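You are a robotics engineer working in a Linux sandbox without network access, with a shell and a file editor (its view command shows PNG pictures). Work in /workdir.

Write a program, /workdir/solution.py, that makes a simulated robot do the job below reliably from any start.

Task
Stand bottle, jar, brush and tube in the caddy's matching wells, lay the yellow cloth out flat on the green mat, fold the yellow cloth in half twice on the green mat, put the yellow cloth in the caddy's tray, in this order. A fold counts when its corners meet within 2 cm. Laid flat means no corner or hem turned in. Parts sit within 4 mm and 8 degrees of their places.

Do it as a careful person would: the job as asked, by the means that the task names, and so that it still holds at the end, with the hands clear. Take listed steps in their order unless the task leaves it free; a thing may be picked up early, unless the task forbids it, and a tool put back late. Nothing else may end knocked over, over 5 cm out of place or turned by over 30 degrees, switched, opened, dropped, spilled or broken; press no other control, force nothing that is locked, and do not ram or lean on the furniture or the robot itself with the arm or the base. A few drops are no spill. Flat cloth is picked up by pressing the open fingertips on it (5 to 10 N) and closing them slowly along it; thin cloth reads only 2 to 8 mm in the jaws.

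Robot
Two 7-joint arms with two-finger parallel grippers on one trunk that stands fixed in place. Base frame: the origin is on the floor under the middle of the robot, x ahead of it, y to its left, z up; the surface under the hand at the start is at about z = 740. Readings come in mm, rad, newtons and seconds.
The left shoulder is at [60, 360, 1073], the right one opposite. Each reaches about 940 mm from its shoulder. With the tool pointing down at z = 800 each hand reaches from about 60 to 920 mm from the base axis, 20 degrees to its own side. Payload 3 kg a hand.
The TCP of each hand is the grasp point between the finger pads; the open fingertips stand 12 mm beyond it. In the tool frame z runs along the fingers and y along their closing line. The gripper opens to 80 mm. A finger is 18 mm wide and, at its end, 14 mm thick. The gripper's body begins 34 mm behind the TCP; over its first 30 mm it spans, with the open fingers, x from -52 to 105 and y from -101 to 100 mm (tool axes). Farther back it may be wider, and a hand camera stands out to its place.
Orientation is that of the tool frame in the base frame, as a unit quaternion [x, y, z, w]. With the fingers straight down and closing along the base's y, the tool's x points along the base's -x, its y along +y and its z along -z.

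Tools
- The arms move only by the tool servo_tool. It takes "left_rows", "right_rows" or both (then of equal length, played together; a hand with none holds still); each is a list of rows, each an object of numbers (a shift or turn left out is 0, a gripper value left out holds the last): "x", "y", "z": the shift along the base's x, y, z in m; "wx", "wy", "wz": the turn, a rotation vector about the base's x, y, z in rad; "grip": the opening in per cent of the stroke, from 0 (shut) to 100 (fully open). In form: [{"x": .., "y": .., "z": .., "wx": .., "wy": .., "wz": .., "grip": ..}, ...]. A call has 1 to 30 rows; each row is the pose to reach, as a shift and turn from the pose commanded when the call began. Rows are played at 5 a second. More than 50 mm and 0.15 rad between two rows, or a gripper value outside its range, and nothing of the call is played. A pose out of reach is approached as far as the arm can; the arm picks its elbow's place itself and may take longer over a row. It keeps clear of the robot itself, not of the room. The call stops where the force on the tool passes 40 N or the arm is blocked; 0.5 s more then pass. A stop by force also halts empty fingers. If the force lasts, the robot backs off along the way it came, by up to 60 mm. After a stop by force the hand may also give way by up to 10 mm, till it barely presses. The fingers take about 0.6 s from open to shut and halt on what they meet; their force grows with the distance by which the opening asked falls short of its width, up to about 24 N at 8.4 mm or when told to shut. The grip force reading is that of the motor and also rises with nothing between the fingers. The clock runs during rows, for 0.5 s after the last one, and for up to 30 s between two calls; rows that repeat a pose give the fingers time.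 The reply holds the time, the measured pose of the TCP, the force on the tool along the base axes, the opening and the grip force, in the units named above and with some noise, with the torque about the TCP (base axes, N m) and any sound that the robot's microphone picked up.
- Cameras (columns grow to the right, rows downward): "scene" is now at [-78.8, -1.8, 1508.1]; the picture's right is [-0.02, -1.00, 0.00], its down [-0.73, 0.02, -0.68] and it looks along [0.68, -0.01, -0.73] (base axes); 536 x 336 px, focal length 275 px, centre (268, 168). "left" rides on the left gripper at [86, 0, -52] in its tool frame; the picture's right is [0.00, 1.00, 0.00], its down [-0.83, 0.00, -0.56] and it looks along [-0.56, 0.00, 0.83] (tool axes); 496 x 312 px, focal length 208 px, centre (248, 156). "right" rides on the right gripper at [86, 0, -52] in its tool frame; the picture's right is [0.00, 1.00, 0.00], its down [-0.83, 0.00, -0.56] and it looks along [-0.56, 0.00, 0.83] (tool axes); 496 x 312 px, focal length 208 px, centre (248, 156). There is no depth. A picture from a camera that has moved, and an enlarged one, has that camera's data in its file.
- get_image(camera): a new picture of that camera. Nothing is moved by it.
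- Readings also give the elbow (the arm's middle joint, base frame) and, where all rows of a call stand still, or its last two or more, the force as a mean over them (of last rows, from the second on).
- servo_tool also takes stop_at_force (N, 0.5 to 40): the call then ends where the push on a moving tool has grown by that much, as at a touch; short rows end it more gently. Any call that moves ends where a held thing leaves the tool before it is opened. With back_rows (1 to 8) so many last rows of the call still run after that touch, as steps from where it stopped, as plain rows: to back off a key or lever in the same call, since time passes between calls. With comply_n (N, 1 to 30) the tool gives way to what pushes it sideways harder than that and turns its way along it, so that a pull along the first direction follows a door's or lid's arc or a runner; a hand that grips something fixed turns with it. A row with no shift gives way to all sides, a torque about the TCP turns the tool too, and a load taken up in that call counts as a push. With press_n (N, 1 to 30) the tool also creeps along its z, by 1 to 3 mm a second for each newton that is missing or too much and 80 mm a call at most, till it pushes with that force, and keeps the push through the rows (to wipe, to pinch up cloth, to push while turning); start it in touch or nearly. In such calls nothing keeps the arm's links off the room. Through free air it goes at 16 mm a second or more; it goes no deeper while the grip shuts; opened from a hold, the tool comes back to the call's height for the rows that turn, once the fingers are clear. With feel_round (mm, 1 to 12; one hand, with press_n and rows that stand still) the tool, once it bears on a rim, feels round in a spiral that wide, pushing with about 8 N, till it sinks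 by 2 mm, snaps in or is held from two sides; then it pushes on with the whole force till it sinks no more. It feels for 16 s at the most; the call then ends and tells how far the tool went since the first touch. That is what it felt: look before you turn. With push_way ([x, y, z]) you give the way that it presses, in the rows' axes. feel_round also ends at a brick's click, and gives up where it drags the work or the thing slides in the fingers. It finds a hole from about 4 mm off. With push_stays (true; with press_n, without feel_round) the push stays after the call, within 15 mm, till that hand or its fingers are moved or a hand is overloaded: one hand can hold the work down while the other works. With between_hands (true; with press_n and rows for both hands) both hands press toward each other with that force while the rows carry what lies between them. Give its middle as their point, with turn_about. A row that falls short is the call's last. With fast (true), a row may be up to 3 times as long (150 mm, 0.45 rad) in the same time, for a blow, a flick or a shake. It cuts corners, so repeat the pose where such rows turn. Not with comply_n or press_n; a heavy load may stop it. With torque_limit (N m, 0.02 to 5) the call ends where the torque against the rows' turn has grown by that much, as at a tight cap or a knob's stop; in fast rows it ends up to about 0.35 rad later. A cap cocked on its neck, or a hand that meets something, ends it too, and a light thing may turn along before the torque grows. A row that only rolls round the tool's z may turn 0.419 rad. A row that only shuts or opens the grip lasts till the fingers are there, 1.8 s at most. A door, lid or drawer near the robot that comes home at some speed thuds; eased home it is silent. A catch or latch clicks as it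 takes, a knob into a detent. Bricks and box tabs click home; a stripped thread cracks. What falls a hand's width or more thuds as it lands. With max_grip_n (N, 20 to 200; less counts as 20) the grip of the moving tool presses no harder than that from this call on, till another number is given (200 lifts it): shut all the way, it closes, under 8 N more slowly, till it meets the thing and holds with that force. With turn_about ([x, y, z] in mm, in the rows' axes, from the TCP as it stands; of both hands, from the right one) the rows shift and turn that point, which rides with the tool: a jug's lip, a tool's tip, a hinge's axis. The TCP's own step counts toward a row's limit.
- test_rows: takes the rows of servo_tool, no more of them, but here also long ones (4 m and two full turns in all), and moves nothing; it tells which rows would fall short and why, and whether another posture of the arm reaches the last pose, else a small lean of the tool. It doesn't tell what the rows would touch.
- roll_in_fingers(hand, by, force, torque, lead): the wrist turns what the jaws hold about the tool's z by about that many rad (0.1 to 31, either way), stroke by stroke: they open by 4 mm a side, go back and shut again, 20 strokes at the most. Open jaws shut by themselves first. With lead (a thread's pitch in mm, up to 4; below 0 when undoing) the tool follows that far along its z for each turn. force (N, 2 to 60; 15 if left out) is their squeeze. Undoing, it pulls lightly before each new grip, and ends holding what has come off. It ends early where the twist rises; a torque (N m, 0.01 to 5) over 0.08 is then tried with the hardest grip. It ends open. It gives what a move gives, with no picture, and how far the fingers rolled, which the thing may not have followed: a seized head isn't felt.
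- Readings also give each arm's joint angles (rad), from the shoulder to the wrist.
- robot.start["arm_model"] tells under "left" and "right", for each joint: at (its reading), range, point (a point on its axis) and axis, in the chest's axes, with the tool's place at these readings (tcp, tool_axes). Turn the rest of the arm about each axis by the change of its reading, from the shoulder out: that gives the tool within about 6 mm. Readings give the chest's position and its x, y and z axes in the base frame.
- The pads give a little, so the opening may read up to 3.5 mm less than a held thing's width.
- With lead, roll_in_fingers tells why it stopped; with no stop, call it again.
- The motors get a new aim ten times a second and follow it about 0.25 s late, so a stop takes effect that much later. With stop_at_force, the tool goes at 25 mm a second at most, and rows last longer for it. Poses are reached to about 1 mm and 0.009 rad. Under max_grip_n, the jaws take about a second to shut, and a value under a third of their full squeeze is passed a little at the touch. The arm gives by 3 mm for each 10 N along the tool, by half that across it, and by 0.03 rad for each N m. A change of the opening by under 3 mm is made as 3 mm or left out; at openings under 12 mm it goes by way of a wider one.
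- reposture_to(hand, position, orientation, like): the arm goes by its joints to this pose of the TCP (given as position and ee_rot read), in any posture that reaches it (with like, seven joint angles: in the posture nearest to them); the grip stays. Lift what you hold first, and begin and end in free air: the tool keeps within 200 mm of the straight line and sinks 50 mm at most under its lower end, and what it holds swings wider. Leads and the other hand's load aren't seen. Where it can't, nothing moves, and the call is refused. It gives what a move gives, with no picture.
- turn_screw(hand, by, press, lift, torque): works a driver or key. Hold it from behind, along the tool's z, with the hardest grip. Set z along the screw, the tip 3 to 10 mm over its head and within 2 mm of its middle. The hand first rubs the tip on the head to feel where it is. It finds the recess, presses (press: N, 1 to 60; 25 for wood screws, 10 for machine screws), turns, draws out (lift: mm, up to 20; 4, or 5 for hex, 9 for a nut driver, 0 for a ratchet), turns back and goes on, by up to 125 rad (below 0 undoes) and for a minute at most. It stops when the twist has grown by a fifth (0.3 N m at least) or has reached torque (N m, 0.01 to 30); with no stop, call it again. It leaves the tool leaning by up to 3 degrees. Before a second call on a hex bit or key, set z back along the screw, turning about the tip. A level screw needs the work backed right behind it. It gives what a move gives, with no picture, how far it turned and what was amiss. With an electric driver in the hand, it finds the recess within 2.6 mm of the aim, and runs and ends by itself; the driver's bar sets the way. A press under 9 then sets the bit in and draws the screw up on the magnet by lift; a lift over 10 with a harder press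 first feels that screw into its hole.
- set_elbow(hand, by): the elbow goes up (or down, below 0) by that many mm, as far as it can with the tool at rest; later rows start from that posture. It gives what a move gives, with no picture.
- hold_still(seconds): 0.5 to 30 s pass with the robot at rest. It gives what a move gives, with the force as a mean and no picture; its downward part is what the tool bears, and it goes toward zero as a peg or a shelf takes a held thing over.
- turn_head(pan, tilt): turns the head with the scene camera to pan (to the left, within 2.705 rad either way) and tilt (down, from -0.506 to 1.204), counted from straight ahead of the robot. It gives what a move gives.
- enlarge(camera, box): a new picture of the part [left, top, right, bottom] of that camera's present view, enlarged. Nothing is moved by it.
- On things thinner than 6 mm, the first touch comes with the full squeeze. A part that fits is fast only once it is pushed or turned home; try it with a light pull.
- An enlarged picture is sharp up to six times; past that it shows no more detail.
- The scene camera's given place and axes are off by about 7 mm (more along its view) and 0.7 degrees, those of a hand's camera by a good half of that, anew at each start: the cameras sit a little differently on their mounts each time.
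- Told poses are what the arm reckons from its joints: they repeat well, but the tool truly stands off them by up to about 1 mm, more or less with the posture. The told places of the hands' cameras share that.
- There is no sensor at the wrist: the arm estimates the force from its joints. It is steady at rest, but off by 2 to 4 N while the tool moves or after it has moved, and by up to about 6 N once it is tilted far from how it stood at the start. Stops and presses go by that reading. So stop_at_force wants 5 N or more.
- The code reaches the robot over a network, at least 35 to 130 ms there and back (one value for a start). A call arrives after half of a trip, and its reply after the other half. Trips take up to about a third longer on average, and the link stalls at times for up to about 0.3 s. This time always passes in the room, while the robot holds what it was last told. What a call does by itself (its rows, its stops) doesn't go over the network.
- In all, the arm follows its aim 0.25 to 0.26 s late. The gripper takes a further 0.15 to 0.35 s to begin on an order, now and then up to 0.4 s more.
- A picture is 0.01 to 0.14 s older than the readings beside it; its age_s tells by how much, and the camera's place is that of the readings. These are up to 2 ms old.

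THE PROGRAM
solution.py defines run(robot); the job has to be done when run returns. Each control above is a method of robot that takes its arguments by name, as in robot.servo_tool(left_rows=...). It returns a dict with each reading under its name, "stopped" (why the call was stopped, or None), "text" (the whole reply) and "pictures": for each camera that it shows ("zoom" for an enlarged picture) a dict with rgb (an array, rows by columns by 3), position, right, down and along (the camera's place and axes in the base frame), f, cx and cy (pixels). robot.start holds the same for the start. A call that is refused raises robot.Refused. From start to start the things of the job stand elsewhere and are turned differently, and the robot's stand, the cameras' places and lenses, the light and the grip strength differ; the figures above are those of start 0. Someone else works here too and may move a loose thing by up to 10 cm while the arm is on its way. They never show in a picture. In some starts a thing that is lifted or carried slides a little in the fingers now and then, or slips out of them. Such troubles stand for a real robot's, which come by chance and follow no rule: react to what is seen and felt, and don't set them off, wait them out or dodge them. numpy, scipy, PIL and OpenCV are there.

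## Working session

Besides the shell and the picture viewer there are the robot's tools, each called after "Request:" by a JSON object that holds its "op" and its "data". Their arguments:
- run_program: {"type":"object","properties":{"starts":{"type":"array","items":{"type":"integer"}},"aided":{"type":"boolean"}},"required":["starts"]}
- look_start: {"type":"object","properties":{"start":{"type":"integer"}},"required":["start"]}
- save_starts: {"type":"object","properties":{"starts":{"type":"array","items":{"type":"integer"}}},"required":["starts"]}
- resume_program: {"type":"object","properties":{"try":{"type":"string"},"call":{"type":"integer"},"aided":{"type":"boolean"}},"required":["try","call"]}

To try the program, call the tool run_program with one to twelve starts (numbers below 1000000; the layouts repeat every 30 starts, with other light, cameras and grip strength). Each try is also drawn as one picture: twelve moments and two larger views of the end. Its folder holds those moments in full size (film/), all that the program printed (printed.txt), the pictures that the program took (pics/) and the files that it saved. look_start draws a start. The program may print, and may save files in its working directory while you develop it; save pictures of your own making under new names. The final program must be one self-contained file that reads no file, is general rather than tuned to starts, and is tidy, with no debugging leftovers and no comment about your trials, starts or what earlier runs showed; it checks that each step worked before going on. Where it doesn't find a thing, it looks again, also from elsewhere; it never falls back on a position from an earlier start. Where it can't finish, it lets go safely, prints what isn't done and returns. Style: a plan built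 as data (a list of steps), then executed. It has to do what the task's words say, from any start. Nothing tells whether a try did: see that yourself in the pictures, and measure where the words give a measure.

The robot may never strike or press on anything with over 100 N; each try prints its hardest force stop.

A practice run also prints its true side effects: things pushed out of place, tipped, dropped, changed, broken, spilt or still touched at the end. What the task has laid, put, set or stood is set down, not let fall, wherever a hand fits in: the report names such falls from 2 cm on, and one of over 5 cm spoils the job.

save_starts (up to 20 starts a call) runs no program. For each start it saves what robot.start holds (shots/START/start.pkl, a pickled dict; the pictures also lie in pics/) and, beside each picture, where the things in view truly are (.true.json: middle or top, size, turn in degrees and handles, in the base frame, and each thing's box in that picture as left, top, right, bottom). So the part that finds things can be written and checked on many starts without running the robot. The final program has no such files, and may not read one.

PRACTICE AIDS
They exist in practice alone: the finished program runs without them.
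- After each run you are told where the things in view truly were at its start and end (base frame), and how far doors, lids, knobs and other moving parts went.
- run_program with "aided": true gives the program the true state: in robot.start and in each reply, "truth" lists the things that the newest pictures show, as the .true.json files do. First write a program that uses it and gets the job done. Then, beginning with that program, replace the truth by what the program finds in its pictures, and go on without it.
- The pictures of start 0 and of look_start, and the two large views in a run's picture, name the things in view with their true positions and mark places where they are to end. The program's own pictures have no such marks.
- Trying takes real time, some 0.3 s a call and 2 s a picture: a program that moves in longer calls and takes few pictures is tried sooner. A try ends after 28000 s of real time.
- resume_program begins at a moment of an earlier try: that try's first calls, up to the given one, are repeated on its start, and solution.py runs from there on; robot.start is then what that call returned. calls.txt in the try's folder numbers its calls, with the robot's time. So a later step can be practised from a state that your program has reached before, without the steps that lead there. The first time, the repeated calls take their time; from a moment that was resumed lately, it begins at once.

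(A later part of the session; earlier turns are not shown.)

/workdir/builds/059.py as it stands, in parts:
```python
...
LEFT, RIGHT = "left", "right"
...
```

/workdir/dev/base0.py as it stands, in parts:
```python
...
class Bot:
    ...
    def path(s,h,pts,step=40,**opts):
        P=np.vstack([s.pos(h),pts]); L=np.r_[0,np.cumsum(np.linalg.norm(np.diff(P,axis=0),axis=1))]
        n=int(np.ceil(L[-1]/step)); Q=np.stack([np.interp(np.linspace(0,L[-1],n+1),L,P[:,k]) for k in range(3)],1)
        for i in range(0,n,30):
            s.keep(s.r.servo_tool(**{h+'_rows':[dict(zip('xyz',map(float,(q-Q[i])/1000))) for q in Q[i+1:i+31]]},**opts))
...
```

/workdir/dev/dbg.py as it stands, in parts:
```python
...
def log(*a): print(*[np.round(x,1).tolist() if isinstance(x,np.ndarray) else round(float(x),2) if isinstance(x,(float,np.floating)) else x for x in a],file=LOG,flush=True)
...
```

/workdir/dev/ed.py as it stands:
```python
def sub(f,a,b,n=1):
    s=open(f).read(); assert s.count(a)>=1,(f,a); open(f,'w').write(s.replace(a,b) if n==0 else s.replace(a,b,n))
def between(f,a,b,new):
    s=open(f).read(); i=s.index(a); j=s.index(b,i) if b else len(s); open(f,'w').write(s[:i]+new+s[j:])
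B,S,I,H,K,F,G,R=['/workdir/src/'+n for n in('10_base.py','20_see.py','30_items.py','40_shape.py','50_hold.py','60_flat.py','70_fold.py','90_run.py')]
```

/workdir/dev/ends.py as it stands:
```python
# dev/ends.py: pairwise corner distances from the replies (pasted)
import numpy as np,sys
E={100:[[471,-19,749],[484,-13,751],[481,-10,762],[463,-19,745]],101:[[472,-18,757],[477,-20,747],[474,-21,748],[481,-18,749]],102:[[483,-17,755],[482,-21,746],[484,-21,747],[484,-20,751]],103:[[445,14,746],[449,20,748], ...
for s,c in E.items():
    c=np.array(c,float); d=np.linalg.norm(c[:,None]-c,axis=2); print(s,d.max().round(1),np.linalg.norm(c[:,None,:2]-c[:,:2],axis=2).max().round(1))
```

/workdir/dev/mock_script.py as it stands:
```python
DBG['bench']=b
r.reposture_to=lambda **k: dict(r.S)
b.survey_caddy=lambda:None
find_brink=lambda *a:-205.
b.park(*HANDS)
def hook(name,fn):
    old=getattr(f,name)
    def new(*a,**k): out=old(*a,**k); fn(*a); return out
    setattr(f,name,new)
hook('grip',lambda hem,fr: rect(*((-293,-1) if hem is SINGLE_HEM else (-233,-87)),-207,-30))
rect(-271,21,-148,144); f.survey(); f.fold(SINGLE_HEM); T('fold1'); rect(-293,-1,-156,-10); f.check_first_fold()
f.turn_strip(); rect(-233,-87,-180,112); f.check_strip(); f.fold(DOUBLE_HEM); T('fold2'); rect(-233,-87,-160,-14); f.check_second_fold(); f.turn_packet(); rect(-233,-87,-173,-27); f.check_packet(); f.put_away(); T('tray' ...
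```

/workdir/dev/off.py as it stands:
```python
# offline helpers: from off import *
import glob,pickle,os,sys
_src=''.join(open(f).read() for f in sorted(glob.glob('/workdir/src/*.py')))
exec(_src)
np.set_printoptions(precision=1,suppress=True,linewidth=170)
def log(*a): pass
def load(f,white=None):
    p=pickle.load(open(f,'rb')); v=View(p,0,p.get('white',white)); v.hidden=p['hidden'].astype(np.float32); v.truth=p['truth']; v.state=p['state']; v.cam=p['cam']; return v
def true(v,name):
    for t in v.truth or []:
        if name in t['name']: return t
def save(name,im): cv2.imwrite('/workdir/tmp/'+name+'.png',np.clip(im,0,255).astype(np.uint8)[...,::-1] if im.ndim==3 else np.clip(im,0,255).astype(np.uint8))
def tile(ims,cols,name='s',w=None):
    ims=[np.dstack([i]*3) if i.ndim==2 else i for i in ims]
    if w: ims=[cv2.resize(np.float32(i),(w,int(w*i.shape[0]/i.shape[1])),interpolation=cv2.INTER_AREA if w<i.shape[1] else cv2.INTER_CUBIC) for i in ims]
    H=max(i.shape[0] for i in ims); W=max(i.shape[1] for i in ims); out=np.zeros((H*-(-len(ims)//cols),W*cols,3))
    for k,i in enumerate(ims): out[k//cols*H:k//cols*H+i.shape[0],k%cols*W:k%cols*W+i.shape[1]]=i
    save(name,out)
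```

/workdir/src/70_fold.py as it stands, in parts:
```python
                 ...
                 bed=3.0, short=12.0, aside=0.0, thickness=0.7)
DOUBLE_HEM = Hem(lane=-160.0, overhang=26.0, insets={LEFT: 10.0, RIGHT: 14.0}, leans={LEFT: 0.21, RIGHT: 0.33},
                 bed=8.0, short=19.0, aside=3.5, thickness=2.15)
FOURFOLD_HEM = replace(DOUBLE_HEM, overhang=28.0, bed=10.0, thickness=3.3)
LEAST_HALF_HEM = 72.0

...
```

```bash
cd /workdir; cat dev/tq2.py; for r in 057 058 063; do grep -A3 "TRUE intray" runs/${r}_*/log.txt | grep -E "shape|ragged" | sed -E 's/.*start([0-9]+).log.txt-/\1/; s/shape \[\[.*\]\] sides/sides/; s/trueoff \[[^]]*\]//' | cut -c1-150; done
```

```text
# outline figures in the tray, dev runs and unaided ones
import sys,re,json; sys.path.insert(0,'/workdir/dev')
from off import *
from PIL import Image
exec(open('/workdir/dev/ends.py').read().split('for s,c')[0])
def pic(p):
    d=json.load(open(p[:-4]+'.json')); d['rgb']=np.array(Image.open(p).convert('RGB')); return d
def samples():
  for run in ('056','057','058'):
    for d in sorted(glob.glob(f'/workdir/runs/{run}_*')):
      for l in open(d+'/log.txt'):
        if l.startswith('mat '): m=re.findall(r'-?[\d.]+',l); mat=Frame(np.array([float(m[0]),float(m[1]),740]),np.radians(float(m[3])))
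        if 'TRUE intray' in l:
            n=int(l.split()[2][1:]); v=load(d+'/views/%03d.pkl'%n); yield d.split('/')[-1][:3]+'_'+d.split('start')[-1]+':%d'%n,v,np.array(true(v,'yellow cloth')['own_corners']),mat.at(-435,-54)
  for s,c in E.items():
    Z=sorted(glob.glob(f'/workdir/runs/059_start{s}/pics/*_zoom.png'),key=lambda p:int(p.split('/')[-1].split('_')[0])); p=Z[-1]
    n=int(p.split('/')[-1].split('_')[0]); w=View(pic(p.replace('%03d_zoom'%n,'%03d_left'%(n-1)))).white
    c=np.array(c,float); yield f'059_{s}',View(pic(p),0,w),c,c.mean(0)+[0,95,0]
if __name__=='__main__':
  rows=[];ims=[]; F=Frame(np.zeros(3),-np.pi/4)
  for name,v,tc,near in samples():
    me=max(np.linalg.norm(a-b) for a in tc for b in tc); m2=max(apart(a,b) for a in tc for b in tc)
    try: s=Silhouette(v,near,200,1.0,8); q=s.quadrilateral()
    except Setback: print(name,'none',me); continue
    q=np.roll(q,-np.argmin(q@(F.u+F.v)),0); sd=np.linalg.norm(q-np.roll(q,-1,0),axis=1)
    L=F.local(tc)
    rows.append((m2,f"{name:12} err {me:3.0f} {m2:3.0f} du {np.ptp(L[:,0]):3.0f} dv {np.ptp(L[:,1]):3.0f} sides {sd.round()} R-L {sd[1]-sd[3]:3.0f} gaps {s.gaps(q).round()} rag {s.raggedness(q).round(1)} area {s.area/100:.0f}"))
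    g=Grid(Frame(q.mean(0),F.angle),100,.9); im=np.ascontiguousarray(v.sample(v.rgb,g.points(8))[::-1])
    cv2.putText(im,f"{name} e{m2:.0f}",(2,14),0,.45,(255,0,255),1); ims.append((m2,im))
  for r in sorted(rows): print(r[1])
  tile([i for _,i in sorted(ims,key=lambda e:e[0])],7)
34 sides [150.0, 148.0, 143.0, 157.0] stray 5 gaps [7.0, 2.0, 4.0, 7.0]  meet [3.0, 5.0, 8.0, 9.0, 10.0, 11.0] area 222
35 sides [149.0, 160.0, 147.0, 162.0] stray 9 gaps [7.0, 4.0, 9.0, 6.0]  meet [5.0, 6.0, 7.0, 8.0, 9.0, 9.0] area 236
39 sides [154.0, 160.0, 143.0, 148.0] stray 4 gaps [6.0, 3.0, 3.0, 3.0]  meet [4.0, 7.0, 10.0, 13.0, 14.0, 15.0] area 229
39 sides [151.0, 158.0, 143.0, 130.0] stray 5 gaps [4.0, 6.0, 4.0, 4.0]  meet [4.0, 7.0, 7.0, 9.0, 11.0, 13.0] area 211
40 sides [150.0, 155.0, 151.0, 157.0] stray 5 gaps [6.0, 6.0, 2.0, 7.0]  meet [3.0, 4.0, 6.0, 7.0, 8.0, 9.0] area 234
42 sides [146.0, 167.0, 151.0, 156.0] stray 10 gaps [5.0, 0.0, 12.0, 4.0]  meet [6.0, 8.0, 9.0, 12.0, 13.0, 17.0] area 236
45 sides [151.0, 157.0, 141.0, 158.0] stray 8 gaps [7.0, 2.0, 4.0, 10.0]  meet [3.0, 4.0, 4.0, 6.0, 9.0, 9.0] area 228
48 sides [157.0, 148.0, 154.0, 243.0] stray 48 gaps [12.0, 7.0, 9.0, 88.0]  meet [25.0, 81.0, 91.0, 92.0, 105.0, 108.0] area 228
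48 sides [147.0, 162.0, 135.0, 139.0] stray 8 gaps [4.0, 3.0, 4.0, 2.0]  meet [8.0, 14.0, 15.0, 148.0, 160.0, 161.0] area 214
54 sides [150.0, 157.0, 144.0, 159.0] stray 9 gaps [7.0, 2.0, 10.0, 7.0]  meet [5.0, 5.0, 10.0, 11.0, 14.0, 15.0] area 229
57 sides [145.0, 163.0, 147.0, 151.0] stray 4 gaps [5.0, 4.0, 4.0, 7.0]  meet [5.0, 7.0, 10.0, 22.0, 27.0, 31.0] area 228
61 sides [149.0, 159.0, 146.0, 161.0] stray 6 gaps [9.0, 2.0, 4.0, 8.0]  meet [4.0, 6.0, 7.0, 7.0, 8.0, 10.0] area 234
61 ragged [5.9, 3.0, 4.8, 6.1]
64 sides [143.0, 148.0, 146.0, 156.0] stray 8 gaps [7.0, 1.0, 8.0, 3.0]  meet [2.0, 3.0, 5.0, 156.0, 156.0, 157.0] area 218
64 ragged [4.7, 5.6, 8.9, 2.2]
66 sides [147.0, 148.0, 146.0, 164.0] stray 8 gaps [8.0, 1.0, 9.0, 7.0]  meet [6.0, 10.0, 11.0, 11.0, 17.0, 17.0] area 227
66 ragged [5.7, 2.9, 11.4, 6.5]
66 sides [147.0, 159.0, 143.0, 160.0] stray 4 gaps [6.0, 2.0, 3.0, 6.0]  meet [4.0, 5.0, 7.0, 12.0, 14.0, 17.0] area 230
66 ragged [4.1, 2.7, 5.4, 4.5]
68 sides [147.0, 154.0, 150.0, 157.0] stray 5 gaps [7.0, 1.0, 6.0, 4.0]  meet [5.0, 10.0, 15.0, 22.0, 23.0, 23.0] area 229
68 ragged [4.7, 1.5, 6.5, 3.2]
68 sides [152.0, 142.0, 147.0, 163.0] stray 8 gaps [8.0, 1.0, 1.0, 11.0]  meet [5.0, 7.0, 13.0, 14.0, 15.0, 15.0] area 227
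68 ragged [6.3, 2.2, 2.0, 8.3]
77 sides [144.0, 171.0, 149.0, 154.0] stray 7 gaps [3.0, 1.0, 8.0, 4.0]  meet [6.0, 8.0, 10.0, 11.0, 16.0, 19.0] area 236
77 ragged [2.7, 5.5, 9.5, 3.0]
78 sides [156.0, 158.0, 143.0, 145.0] stray 5 gaps [5.0, 6.0, 5.0, 4.0]  meet [4.0, 5.0, 6.0, 7.0, 9.0, 11.0] area 224
78 ragged [4.3, 6.3, 4.0, 3.6]
80 sides [151.0, 147.0, 144.0, 166.0] stray 6 gaps [7.0, 3.0, 1.0, 8.0]  meet [6.0, 6.0, 6.0, 7.0, 8.0, 11.0] area 228
80 ragged [4.9, 3.2, 1.9, 5.6]
84 sides [153.0, 179.0, 148.0, 153.0] stray 10 gaps [5.0, 11.0, 6.0, 8.0]  meet [9.0, 12.0, 12.0, 13.0, 19.0, 20.0] area 246
84 sides [149.0, 158.0, 146.0, 151.0] stray 7 gaps [5.0, 4.0, 5.0, 5.0]  meet [5.0, 6.0, 8.0, 10.0, 12.0, 15.0] area 228
84 ragged [6.1, 10.9, 4.9, 3.8]
87 sides [148.0, 149.0, 145.0, 160.0] stray 6 gaps [7.0, 2.0, 4.0, 8.0]  meet [2.0, 4.0, 6.0, 8.0, 9.0, 9.0] area 224
87 ragged [5.5, 2.3, 4.2, 6.9]
112 sides [151.0, 151.0, 145.0, 154.0] stray 4 gaps [4.0, 1.0, 2.0, 6.0]  meet [2.0, 4.0, 4.0, 13.0, 13.0, 15.0] area 226
112 ragged [3.2, 1.8, 2.5, 4.5]
113 sides [146.0, 166.0, 148.0, 153.0] stray 5 gaps [2.0, 5.0, 5.0, 5.0]  meet [7.0, 7.0, 9.0, 16.0, 16.0, 20.0] area 235
113 ragged [1.9, 7.6, 5.1, 4.2]
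118 sides [148.0, 160.0, 150.0, 158.0] stray 5 gaps [5.0, 4.0, 3.0, 8.0]  meet [3.0, 5.0, 6.0, 8.0, 9.0, 11.0] area 236
118 ragged [3.6, 4.2, 3.9, 5.8]
120 sides [148.0, 156.0, 149.0, 149.0] stray 3 gaps [2.0, 5.0, 1.0, 3.0]  meet [5.0, 5.0, 8.0, 9.0, 10.0, 11.0] area 228
120 ragged [1.6, 3.7, 2.9, 2.5]
121 sides [147.0, 163.0, 147.0, 154.0] stray 4 gaps [3.0, 2.0, 2.0, 5.0]  meet [2.0, 2.0, 4.0, 6.0, 8.0, 10.0] area 234
121 ragged [2.3, 1.7, 4.5, 4.8]
```

```bash
cd /workdir; python - <<'E'
import glob,ast,re,numpy as np
R=[]
for run in ('052','053','054','055','057','058','063'):
  for d in sorted(glob.glob(f'runs/{run}_*')):
    L=open(d+'/log.txt').read().split('\n')
    for i,l in enumerate(L):
        if l.startswith(' hem'):
            try: e=np.array(ast.literal_eval(l[5:]))
            except Exception: continue
            s=np.linalg.norm(e[0]-e[1])
            if s>200: continue
            T={}; w=''; sb=''
            for k in L[i+1:i+16]:
                if k.startswith(' hem'): break
                if 'TRUE' in k and k.split()[1] not in T: T[k.split()[1]]=np.array(ast.literal_eval(re.search(r'\[\[.*\]\]',k)[0]))
                if k.startswith(' snap shut'): w=' '.join(k.split()[5:7]+k.split()[9:10])
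                if k.startswith(('SETBACK','STOP')) and not sb: sb=k[:110]
            if 'slid' not in T: continue
            c=T['slid']; near=c[c[:,1]<-150]; fin=-160+max(s/2,72)-14
            R.append((len(near),round(s),d[5:],w,(near[:,0]-fin).round(),near[:,1],sb))
for r in sorted(R,key=lambda r:r[:2]): print(*r)
E
grep -n "def fitted_together" -A25 src/50_hold.py; grep -n "def corner" -A16 src/40_shape.py
```

```text
2 115 057_start40 2.8 0.0 19.1 [ -9 -10] [-228 -229] 
2 122 057_start46 2.7 1.7 36.1 [-7 -3] [-232 -223] 
2 130 054_start14  [-14   2] [-227 -220] SETBACK 862.7 fold the cloth in half : an arm fell short of its aim ['fold_again', 'fold', 'grip_hem']
2 139 054_start14 2.9 2.1 4.7 [-10   5] [-227 -216] 
2 148 054_start0 3.2 2.8 24.7 [9. 8.] [-232 -221] 
2 150 057_start57 2.6 3.1 26.6 [ 9. -5.] [-228 -209] 
2 151 063_start121 2.6 3.6 8.1 [5. 8.] [-229 -228] 
2 152 057_start54 2.3 2.5 36.1 [8. 5.] [-222 -222] 
2 153 054_start7 2.7 2.8 14.1 [7. 6.] [-226 -218] 
2 155 054_start17 2.8 3.5 10.1 [8. 2.] [-224 -222] 
2 155 054_start2 2.0 3.2 19.0 [11.  9.] [-232 -227] 
2 155 054_start6 2.4 3.2 7.5 [1. 9.] [-229 -222] 
2 155 057_start39 2.4 2.4 36.1 [6. 5.] [-227 -230] 
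2 155 057_start39 2.1 2.7 36.2 [ 5. 11.] [-229 -228] 
2 155 058_start66 2.9 2.5 20.0 [ 4. -3.] [-221 -221] 
2 155 063_start112 2.7 3.0 24.1 [6. 9.] [-223 -230] 
2 155 063_start116 2.1 2.3 40.6 [3. 3.] [-226 -229] 
2 156 057_start35 2.6 2.3 32.6 [ 4. -2.] [-230 -224] 
2 156 058_start68 2.2 2.9 32.2 [ 9. 10.] [-231 -227] 
2 156 058_start68 2.2 11.2 32.5 [6. 9.] [-225 -219] 
2 156 058_start78 2.4 2.6 27.7 [8. 6.] [-231 -231] 
2 156 058_start80 2.1 2.6 34.9 [6. 6.] [-229 -229] 
2 157 054_start1 2.8 3.4 8.7 [7. 4.] [-222 -228] 
2 157 054_start3 3.0 3.2 20.5 [5. 5.] [-226 -222] 
2 157 057_start38 2.6 2.6 22.9 [-1.  3.] [-227 -225] 
2 157 057_start48 2.3 2.3 29.1 [-1.  8.] [-227 -221] 
2 157 058_start61 2.4 2.7 32.9 [ 5. 10.] [-227 -230] 
2 157 058_start61 2.4 2.4 33.6 [5. 5.] [-232 -227] 
2 157 058_start84 2.3 2.3 44.9 [4. 7.] [-225 -223] 
2 157 063_start120 2.4 2.8 30.6 [10. 11.] [-222 -226] 
2 158 054_start1 3.2 3.6 5.3 [2. 5.] [-224 -223] 
2 158 054_start8 2.7 2.7 16.2 [0. 6.] [-226 -224] 
2 158 057_start40 0.0 0.0 17.7 [8. 5.] [-217 -208] 
2 158 057_start40 2.2 2.5 23.9 [7. 7.] [-233 -229] 
2 158 057_start45 9.9 2.7 14.8 [8. 3.] [-226 -229] 
2 158 058_start77 2.3 2.7 34.2 [8. 6.] [-222 -227] 
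2 158 058_start84 2.3 2.7 18.7 [5. 5.] [-229 -221] 
2 158 058_start87 2.1 2.4 30.3 [6. 6.] [-226 -223] 
2 158 063_start118 2.3 2.5 25.0 [1. 4.] [-221 -221] 
2 159 054_start6 2.4 2.8 13.1 [5. 7.] [-224 -223] 
2 159 057_start34 2.4 2.4 22.9 [4. 7.] [-229 -229] 
2 159 057_start42 2.4 2.8 16.6 [4. 5.] [-224 -222] 
2 159 058_start64 2.6 2.1 4.6 [ 3. -2.] [-225 -216] 
2 159 063_start119 2.2 2.6 39.8 [0. 6.] [-226 -221] 
2 160 054_start20 3.1 3.1 14.3 [1. 6.] [-226 -226] 
2 160 057_start54 2.5 2.5 36.9 [2. 5.] [-224 -228] 
2 160 058_start66 2.5 2.5 24.3 [3. 1.] [-221 -225] 
2 160 063_start113 2.6 2.4 28.5 [1. 3.] [-231 -228] 
2 168 057_start48 2.3 2.0 28.8 [ 12. -19.] [-227 -230] 
2 189 057_start40 0.0 0.0 19.1 [ -8. -10.] [-217 -210] SETBACK 569.0 fold the cloth in half : the hem could not be gripped ['fold', 'take_at_edge']
3 151 058_start64 6.0 3.7 17.9 [5. 3. 4.] [-223 -223 -225] 
3 161 057_start48 2.3 2.3 28.6 [-7.  6. -2.] [-215 -221 -232] 
4 123 057_start48 4.7 0.0 22.8 [ -3 -15  -6 -18] [-227 -225 -222 -232] 
4 148 058_start68 4.5 4.2 31.9 [12.  2.  7.  7.] [-231 -231 -225 -235] 
4 150 057_start54 4.9 4.0 36.6 [6. 3. 0. 1.] [-229 -218 -228 -227] 
4 150 063_start121 5.0 3.8 21.9 [2. 5. 2. 0.] [-227 -225 -230 -231] 
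4 151 057_start39 5.4 4.5 36.4 [ 7.  5.  7. 10.] [-229 -228 -232 -229] 
4 152 058_start61 6.2 4.6 22.3 [5. 7. 7. 5.] [-232 -229 -234 -228] 
4 153 055_start2 4.9 4.1 41.7 [7. 6. 9. 7.] [-235 -231 -228 -233] 
4 153 057_start40 5.9 5.0 15.5 [10.  2.  3.  3.] [-231 -229 -219 -232] 
4 153 058_start80 4.9 3.9 34.5 [ 3. -5.  4.  2.] [-223 -226 -232 -233] 
4 153 058_start84 3.8 4.2 44.7 [ 5.  5. 10.  5.] [-228 -226 -226 -231] 
4 153 063_start112 6.0 4.2 24.0 [ 6. -0. 10.  5.] [-218 -229 -225 -222] 
4 154 057_start54 5.4 4.3 37.1 [4. 4. 5. 2.] [-227 -228 -231 -224] 
4 155 058_start68 5.8 4.5 31.9 [ 7. -4.  5.  5.] [-228 -215 -235 -231] 
4 156 057_start35 5.4 4.0 33.0 [ 3.  3.  5. -0.] [-227 -228 -223 -221] 
4 156 058_start84 3.8 3.8 44.6 [ 3. -4.  9. -2.] [-226 -228 -223 -228] 
4 157 058_start87 6.0 3.9 30.6 [2. 2. 2. 1.] [-228 -225 -226 -231] 
4 157 063_start113 6.0 4.7 18.2 [5. 5. 3. 4.] [-231 -229 -231 -221] 
4 158 063_start118 5.5 4.4 24.6 [4. 3. 7. 4.] [-222 -226 -225 -228] 
4 159 063_start120 4.4 4.2 31.2 [ 2.  4. 10.  6.] [-229 -220 -224 -231] 
4 160 057_start39 5.1 4.5 22.4 [5. 5. 2. 5.] [-231 -235 -232 -235] 
4 160 057_start45 6.8 4.0 20.1 [-0.  2.  4.  2.] [-228 -225 -224 -224] 
4 160 058_start66 6.8 4.3 24.7 [ 6. -4. -1.  6.] [-228 -229 -229 -219] 
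4 161 057_start34 4.9 4.5 22.9 [4. 3. 1. 3.] [-228 -231 -233 -223] 
4 161 057_start57 5.3 4.0 27.3 [  6.   7.   2. -14.] [-226 -225 -228 -216] 
4 161 058_start77 5.3 4.2 34.1 [4. 1. 0. 0.] [-232 -223 -234 -230] 
4 161 058_start78 5.1 4.2 27.8 [2. 5. 3. 7.] [-233 -231 -238 -236] 
4 162 057_start42 6.2 4.4 17.7 [-0. -0. -0. -0.] [-227 -226 -227 -224] 
4 162 058_start66 5.0 4.3 22.3 [-3.  5.  5.  3.] [-231 -226 -226 -223] 
4 162 063_start116 4.6 3.1 41.0 [-2. -0. -3.  2.] [-229 -229 -227 -220] SETBACK 894.9 put the cloth in the t : a layer of the hem lies short of the others ['put_away', 'take_at_edge'
4 162 063_start119 3.8 3.2 40.1 [ 4.  4. -5.  4.] [-226 -226 -231 -222] SETBACK 650.3 put the cloth in the t : a layer of the hem lies short of the others ['put_away', 'take_at_edge'
4 163 057_start38 5.8 4.5 23.6 [ 4.  1.  7. -1.] [-226 -226 -219 -222] STOP 666.8 stopped in row 4 (left hand): the arm was blocked (arm near the robot's body); the command
4 163 057_start48 4.3 2.0 29.4 [  1.  -9.   1. -12.] [-218 -227 -228 -238] 
135:    def fitted_together(self, pinches):
136-        pinches = dict(pinches)
137-        for hand in pinches:
138-            beside = pinches[OTHER[hand]].pose(14) if OTHER[hand] in pinches else self.arms.pose(OTHER[hand])
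139-            pinches[hand] = self.fitted(hand, pinches[hand], beside)
140-            if pinches[hand] is None:
141-                raise Setback("the cloth lies out of reach")
142-        return pinches
143-
144-    def take_edge(self, corners):
145-        """Hovers over both corners of an edge, aims anew from there and pinches across them; again after a miss."""
146-        edge = edge_between(corners)
147-        pinches = {hand: astride(hand, edge, corner) for hand, corner in corners.items()}
148-        for attempt in range(4):
149-            hovering = {hand: reaching(hand, p.pose(62)) for hand, p in self.fitted_together(pinches).items()}
150-            self.bench.travel(hovering, dict.fromkeys(pinches, 60))
151-            aimed = {}
152-            for hand, pinch in pinches.items():
153-                cloth = self.look(hand, pinch.point + 30 * pinch.outward, 70, 0.5)
154-                aimed[hand] = astride(hand, edge, cloth.corner(-edge.v, SIDEWAYS[hand] * edge.u), 3 * attempt)
155-                if apart(aimed[hand].point, pinch.point) > 35:
156-                    raise Setback("the cloth is no longer where it lay")
157-            pinches = {hand: aimed[hand] for hand in self.pinch(self.fitted_together(aimed))}
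158-            if not pinches:
159-                return
160-        raise Setback("the cloth could not be pinched up")
65:    def corner(self, outward, sideways):
66-        """Where the two edges that face these ways meet, from their last centimetres."""
67-        tip = self.tip(outward + sideways)
68-        along, aside = (self.outline - tip) @ outward, (self.outline - tip) @ sideways
69-        front = along[(aside < -6) & (aside > -36) & (along > -25) & self.is_border]
70-        side = aside[(along < -6) & (along > -36) & (aside > -25) & self.is_border]
71-        if min(len(front), len(side)) < 5:
72-            raise Setback("a corner of the cloth is out of shape")
73-        return tip + np.percentile(front, 60) * outward + np.percentile(side, 60) * sideways
74-
75-    def sharpness(self, points):
76-        """How much of the ground around each point is bare: a half on an edge, three quarters on a corner."""
77-        disc = np.vstack([circle(np.zeros(3), radius) for radius in (8, 16, 24, 32)])
78-        return 1 - self.covers(points[:, None] + disc).mean(1)
79-
80-    def hem_pinches(self, opening=42.0, offset=66.0):
81-        """Pinches on the outline, some way clockwise from its tips; first those by sharp tips near the right arm."""
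--
104:    def corner_pinch(self, tip, opening, overlap):
105-        """A pinch astride the tip, as near to it as each finger finds so much cloth to stand on."""
106-        outward = unit(tip - self.inside[np.linalg.norm(self.inside - tip, axis=1) < 55].mean(0))
107-        sideways = np.arange(-45.0, 46.0)
108-        for depth in np.arange(20, opening / 2 + overlap + 16):
109-            chord = sideways[self.covers(tip - depth * outward + sideways[:, None] * across(outward))]
110-            if len(chord) >= opening + 2 * overlap:
111-                break
112-        middle = np.clip(chord.mean(), -8, 8) if len(chord) else 0.0
113-        return Pinch(tip - depth * outward + middle * across(outward), outward, opening, heading(-outward))
114-
115-    def quadrilateral(self):
116-        """The corners, counterclockwise, in which four straight lines along the outline meet."""
117-        outline = self.outline[:, :2]
118-        corners = cv2.boxPoints(cv2.minAreaRect(outline.astype(np.float32))).astype(float)
119-        corners = corners[np.argsort([heading(corner - self.middle[:2]) for corner in corners])]
120-        for reach in (30, 10):
```

```bash
cd /workdir; cat dev/x_cloth.py; python - <<'E'
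import sys; sys.path.insert(0,'/workdir/dev')
from ed import *
sub(G,'insets={LEFT: 10.0, RIGHT: 14.0}, leans={LEFT: 0.21','insets={LEFT: 10.0, RIGHT: 20.0}, leans={LEFT: 0.21')
sub(G,'overhang=28.0, bed=10.0, thickness=3.3)\nLEAST_HALF_HEM = 72.0','overhang=27.0, bed=10.0, thickness=2.8)\nLEAST_HALF_HEM = 76.0')
E
sed -n 36,46p src/70_fold.py; dev/build.sh dev/x_cloth.py; timeout 500 python dev/mock.py 2>&1 | tail -8
```

```text
TIME_LIMIT=1000; LOOPS=3; ITEMS_TOO=True
    thickness: float    # what the right jaws read at least when they hold all its layers


SINGLE_HEM = Hem(lane=-147.0, overhang=24.0, insets={LEFT: 14.0, RIGHT: 14.0}, leans={LEFT: 0.0, RIGHT: 0.0},
                 bed=3.0, short=12.0, aside=0.0, thickness=0.7)
DOUBLE_HEM = Hem(lane=-160.0, overhang=26.0, insets={LEFT: 10.0, RIGHT: 20.0}, leans={LEFT: 0.21, RIGHT: 0.33},
                 bed=8.0, short=19.0, aside=3.5, thickness=2.15)
FOURFOLD_HEM = replace(DOUBLE_HEM, overhang=27.0, bed=10.0, thickness=2.8)
LEAST_HALF_HEM = 76.0


fold1 39
  ! ['<module>', 'fold', 'take_at_edge', 'slide', 'move'] gap 30 room 3 []
  ! ['<module>', 'fold', 'take_at_edge', 'slide', 'shift', 'move'] gap 30 room 3 []
fold2 99
  ! ['<module>', 'put_away', 'take_at_edge', 'slide', 'move'] gap 32 room 3 []
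  ! ['<module>', 'put_away', 'take_at_edge', 'slide', 'shift', 'move'] gap 32 room 3 []
  ! ['<module>', 'put_away', 'lay_down', 'shift', 'move'] gap 44 room 5 []
tray 162
```

```bash
cd /workdir; grep -n "room" dev/mock.py | head
```

```text
45:    g=min(gap_between({LEFT:l,RIGHT:q}) for l,q in zip(P[LEFT],P[RIGHT])); room=min(b.room(np.vstack(hand_points(p,s.width(h)))) for h in samples for p in samples[h])
47:    if g<10 or room<6 or far: print('  !',[x.name for x in __import__('traceback').extract_stack()[1:-1]],'gap',round(g),'room',round(room),far[:1])
```

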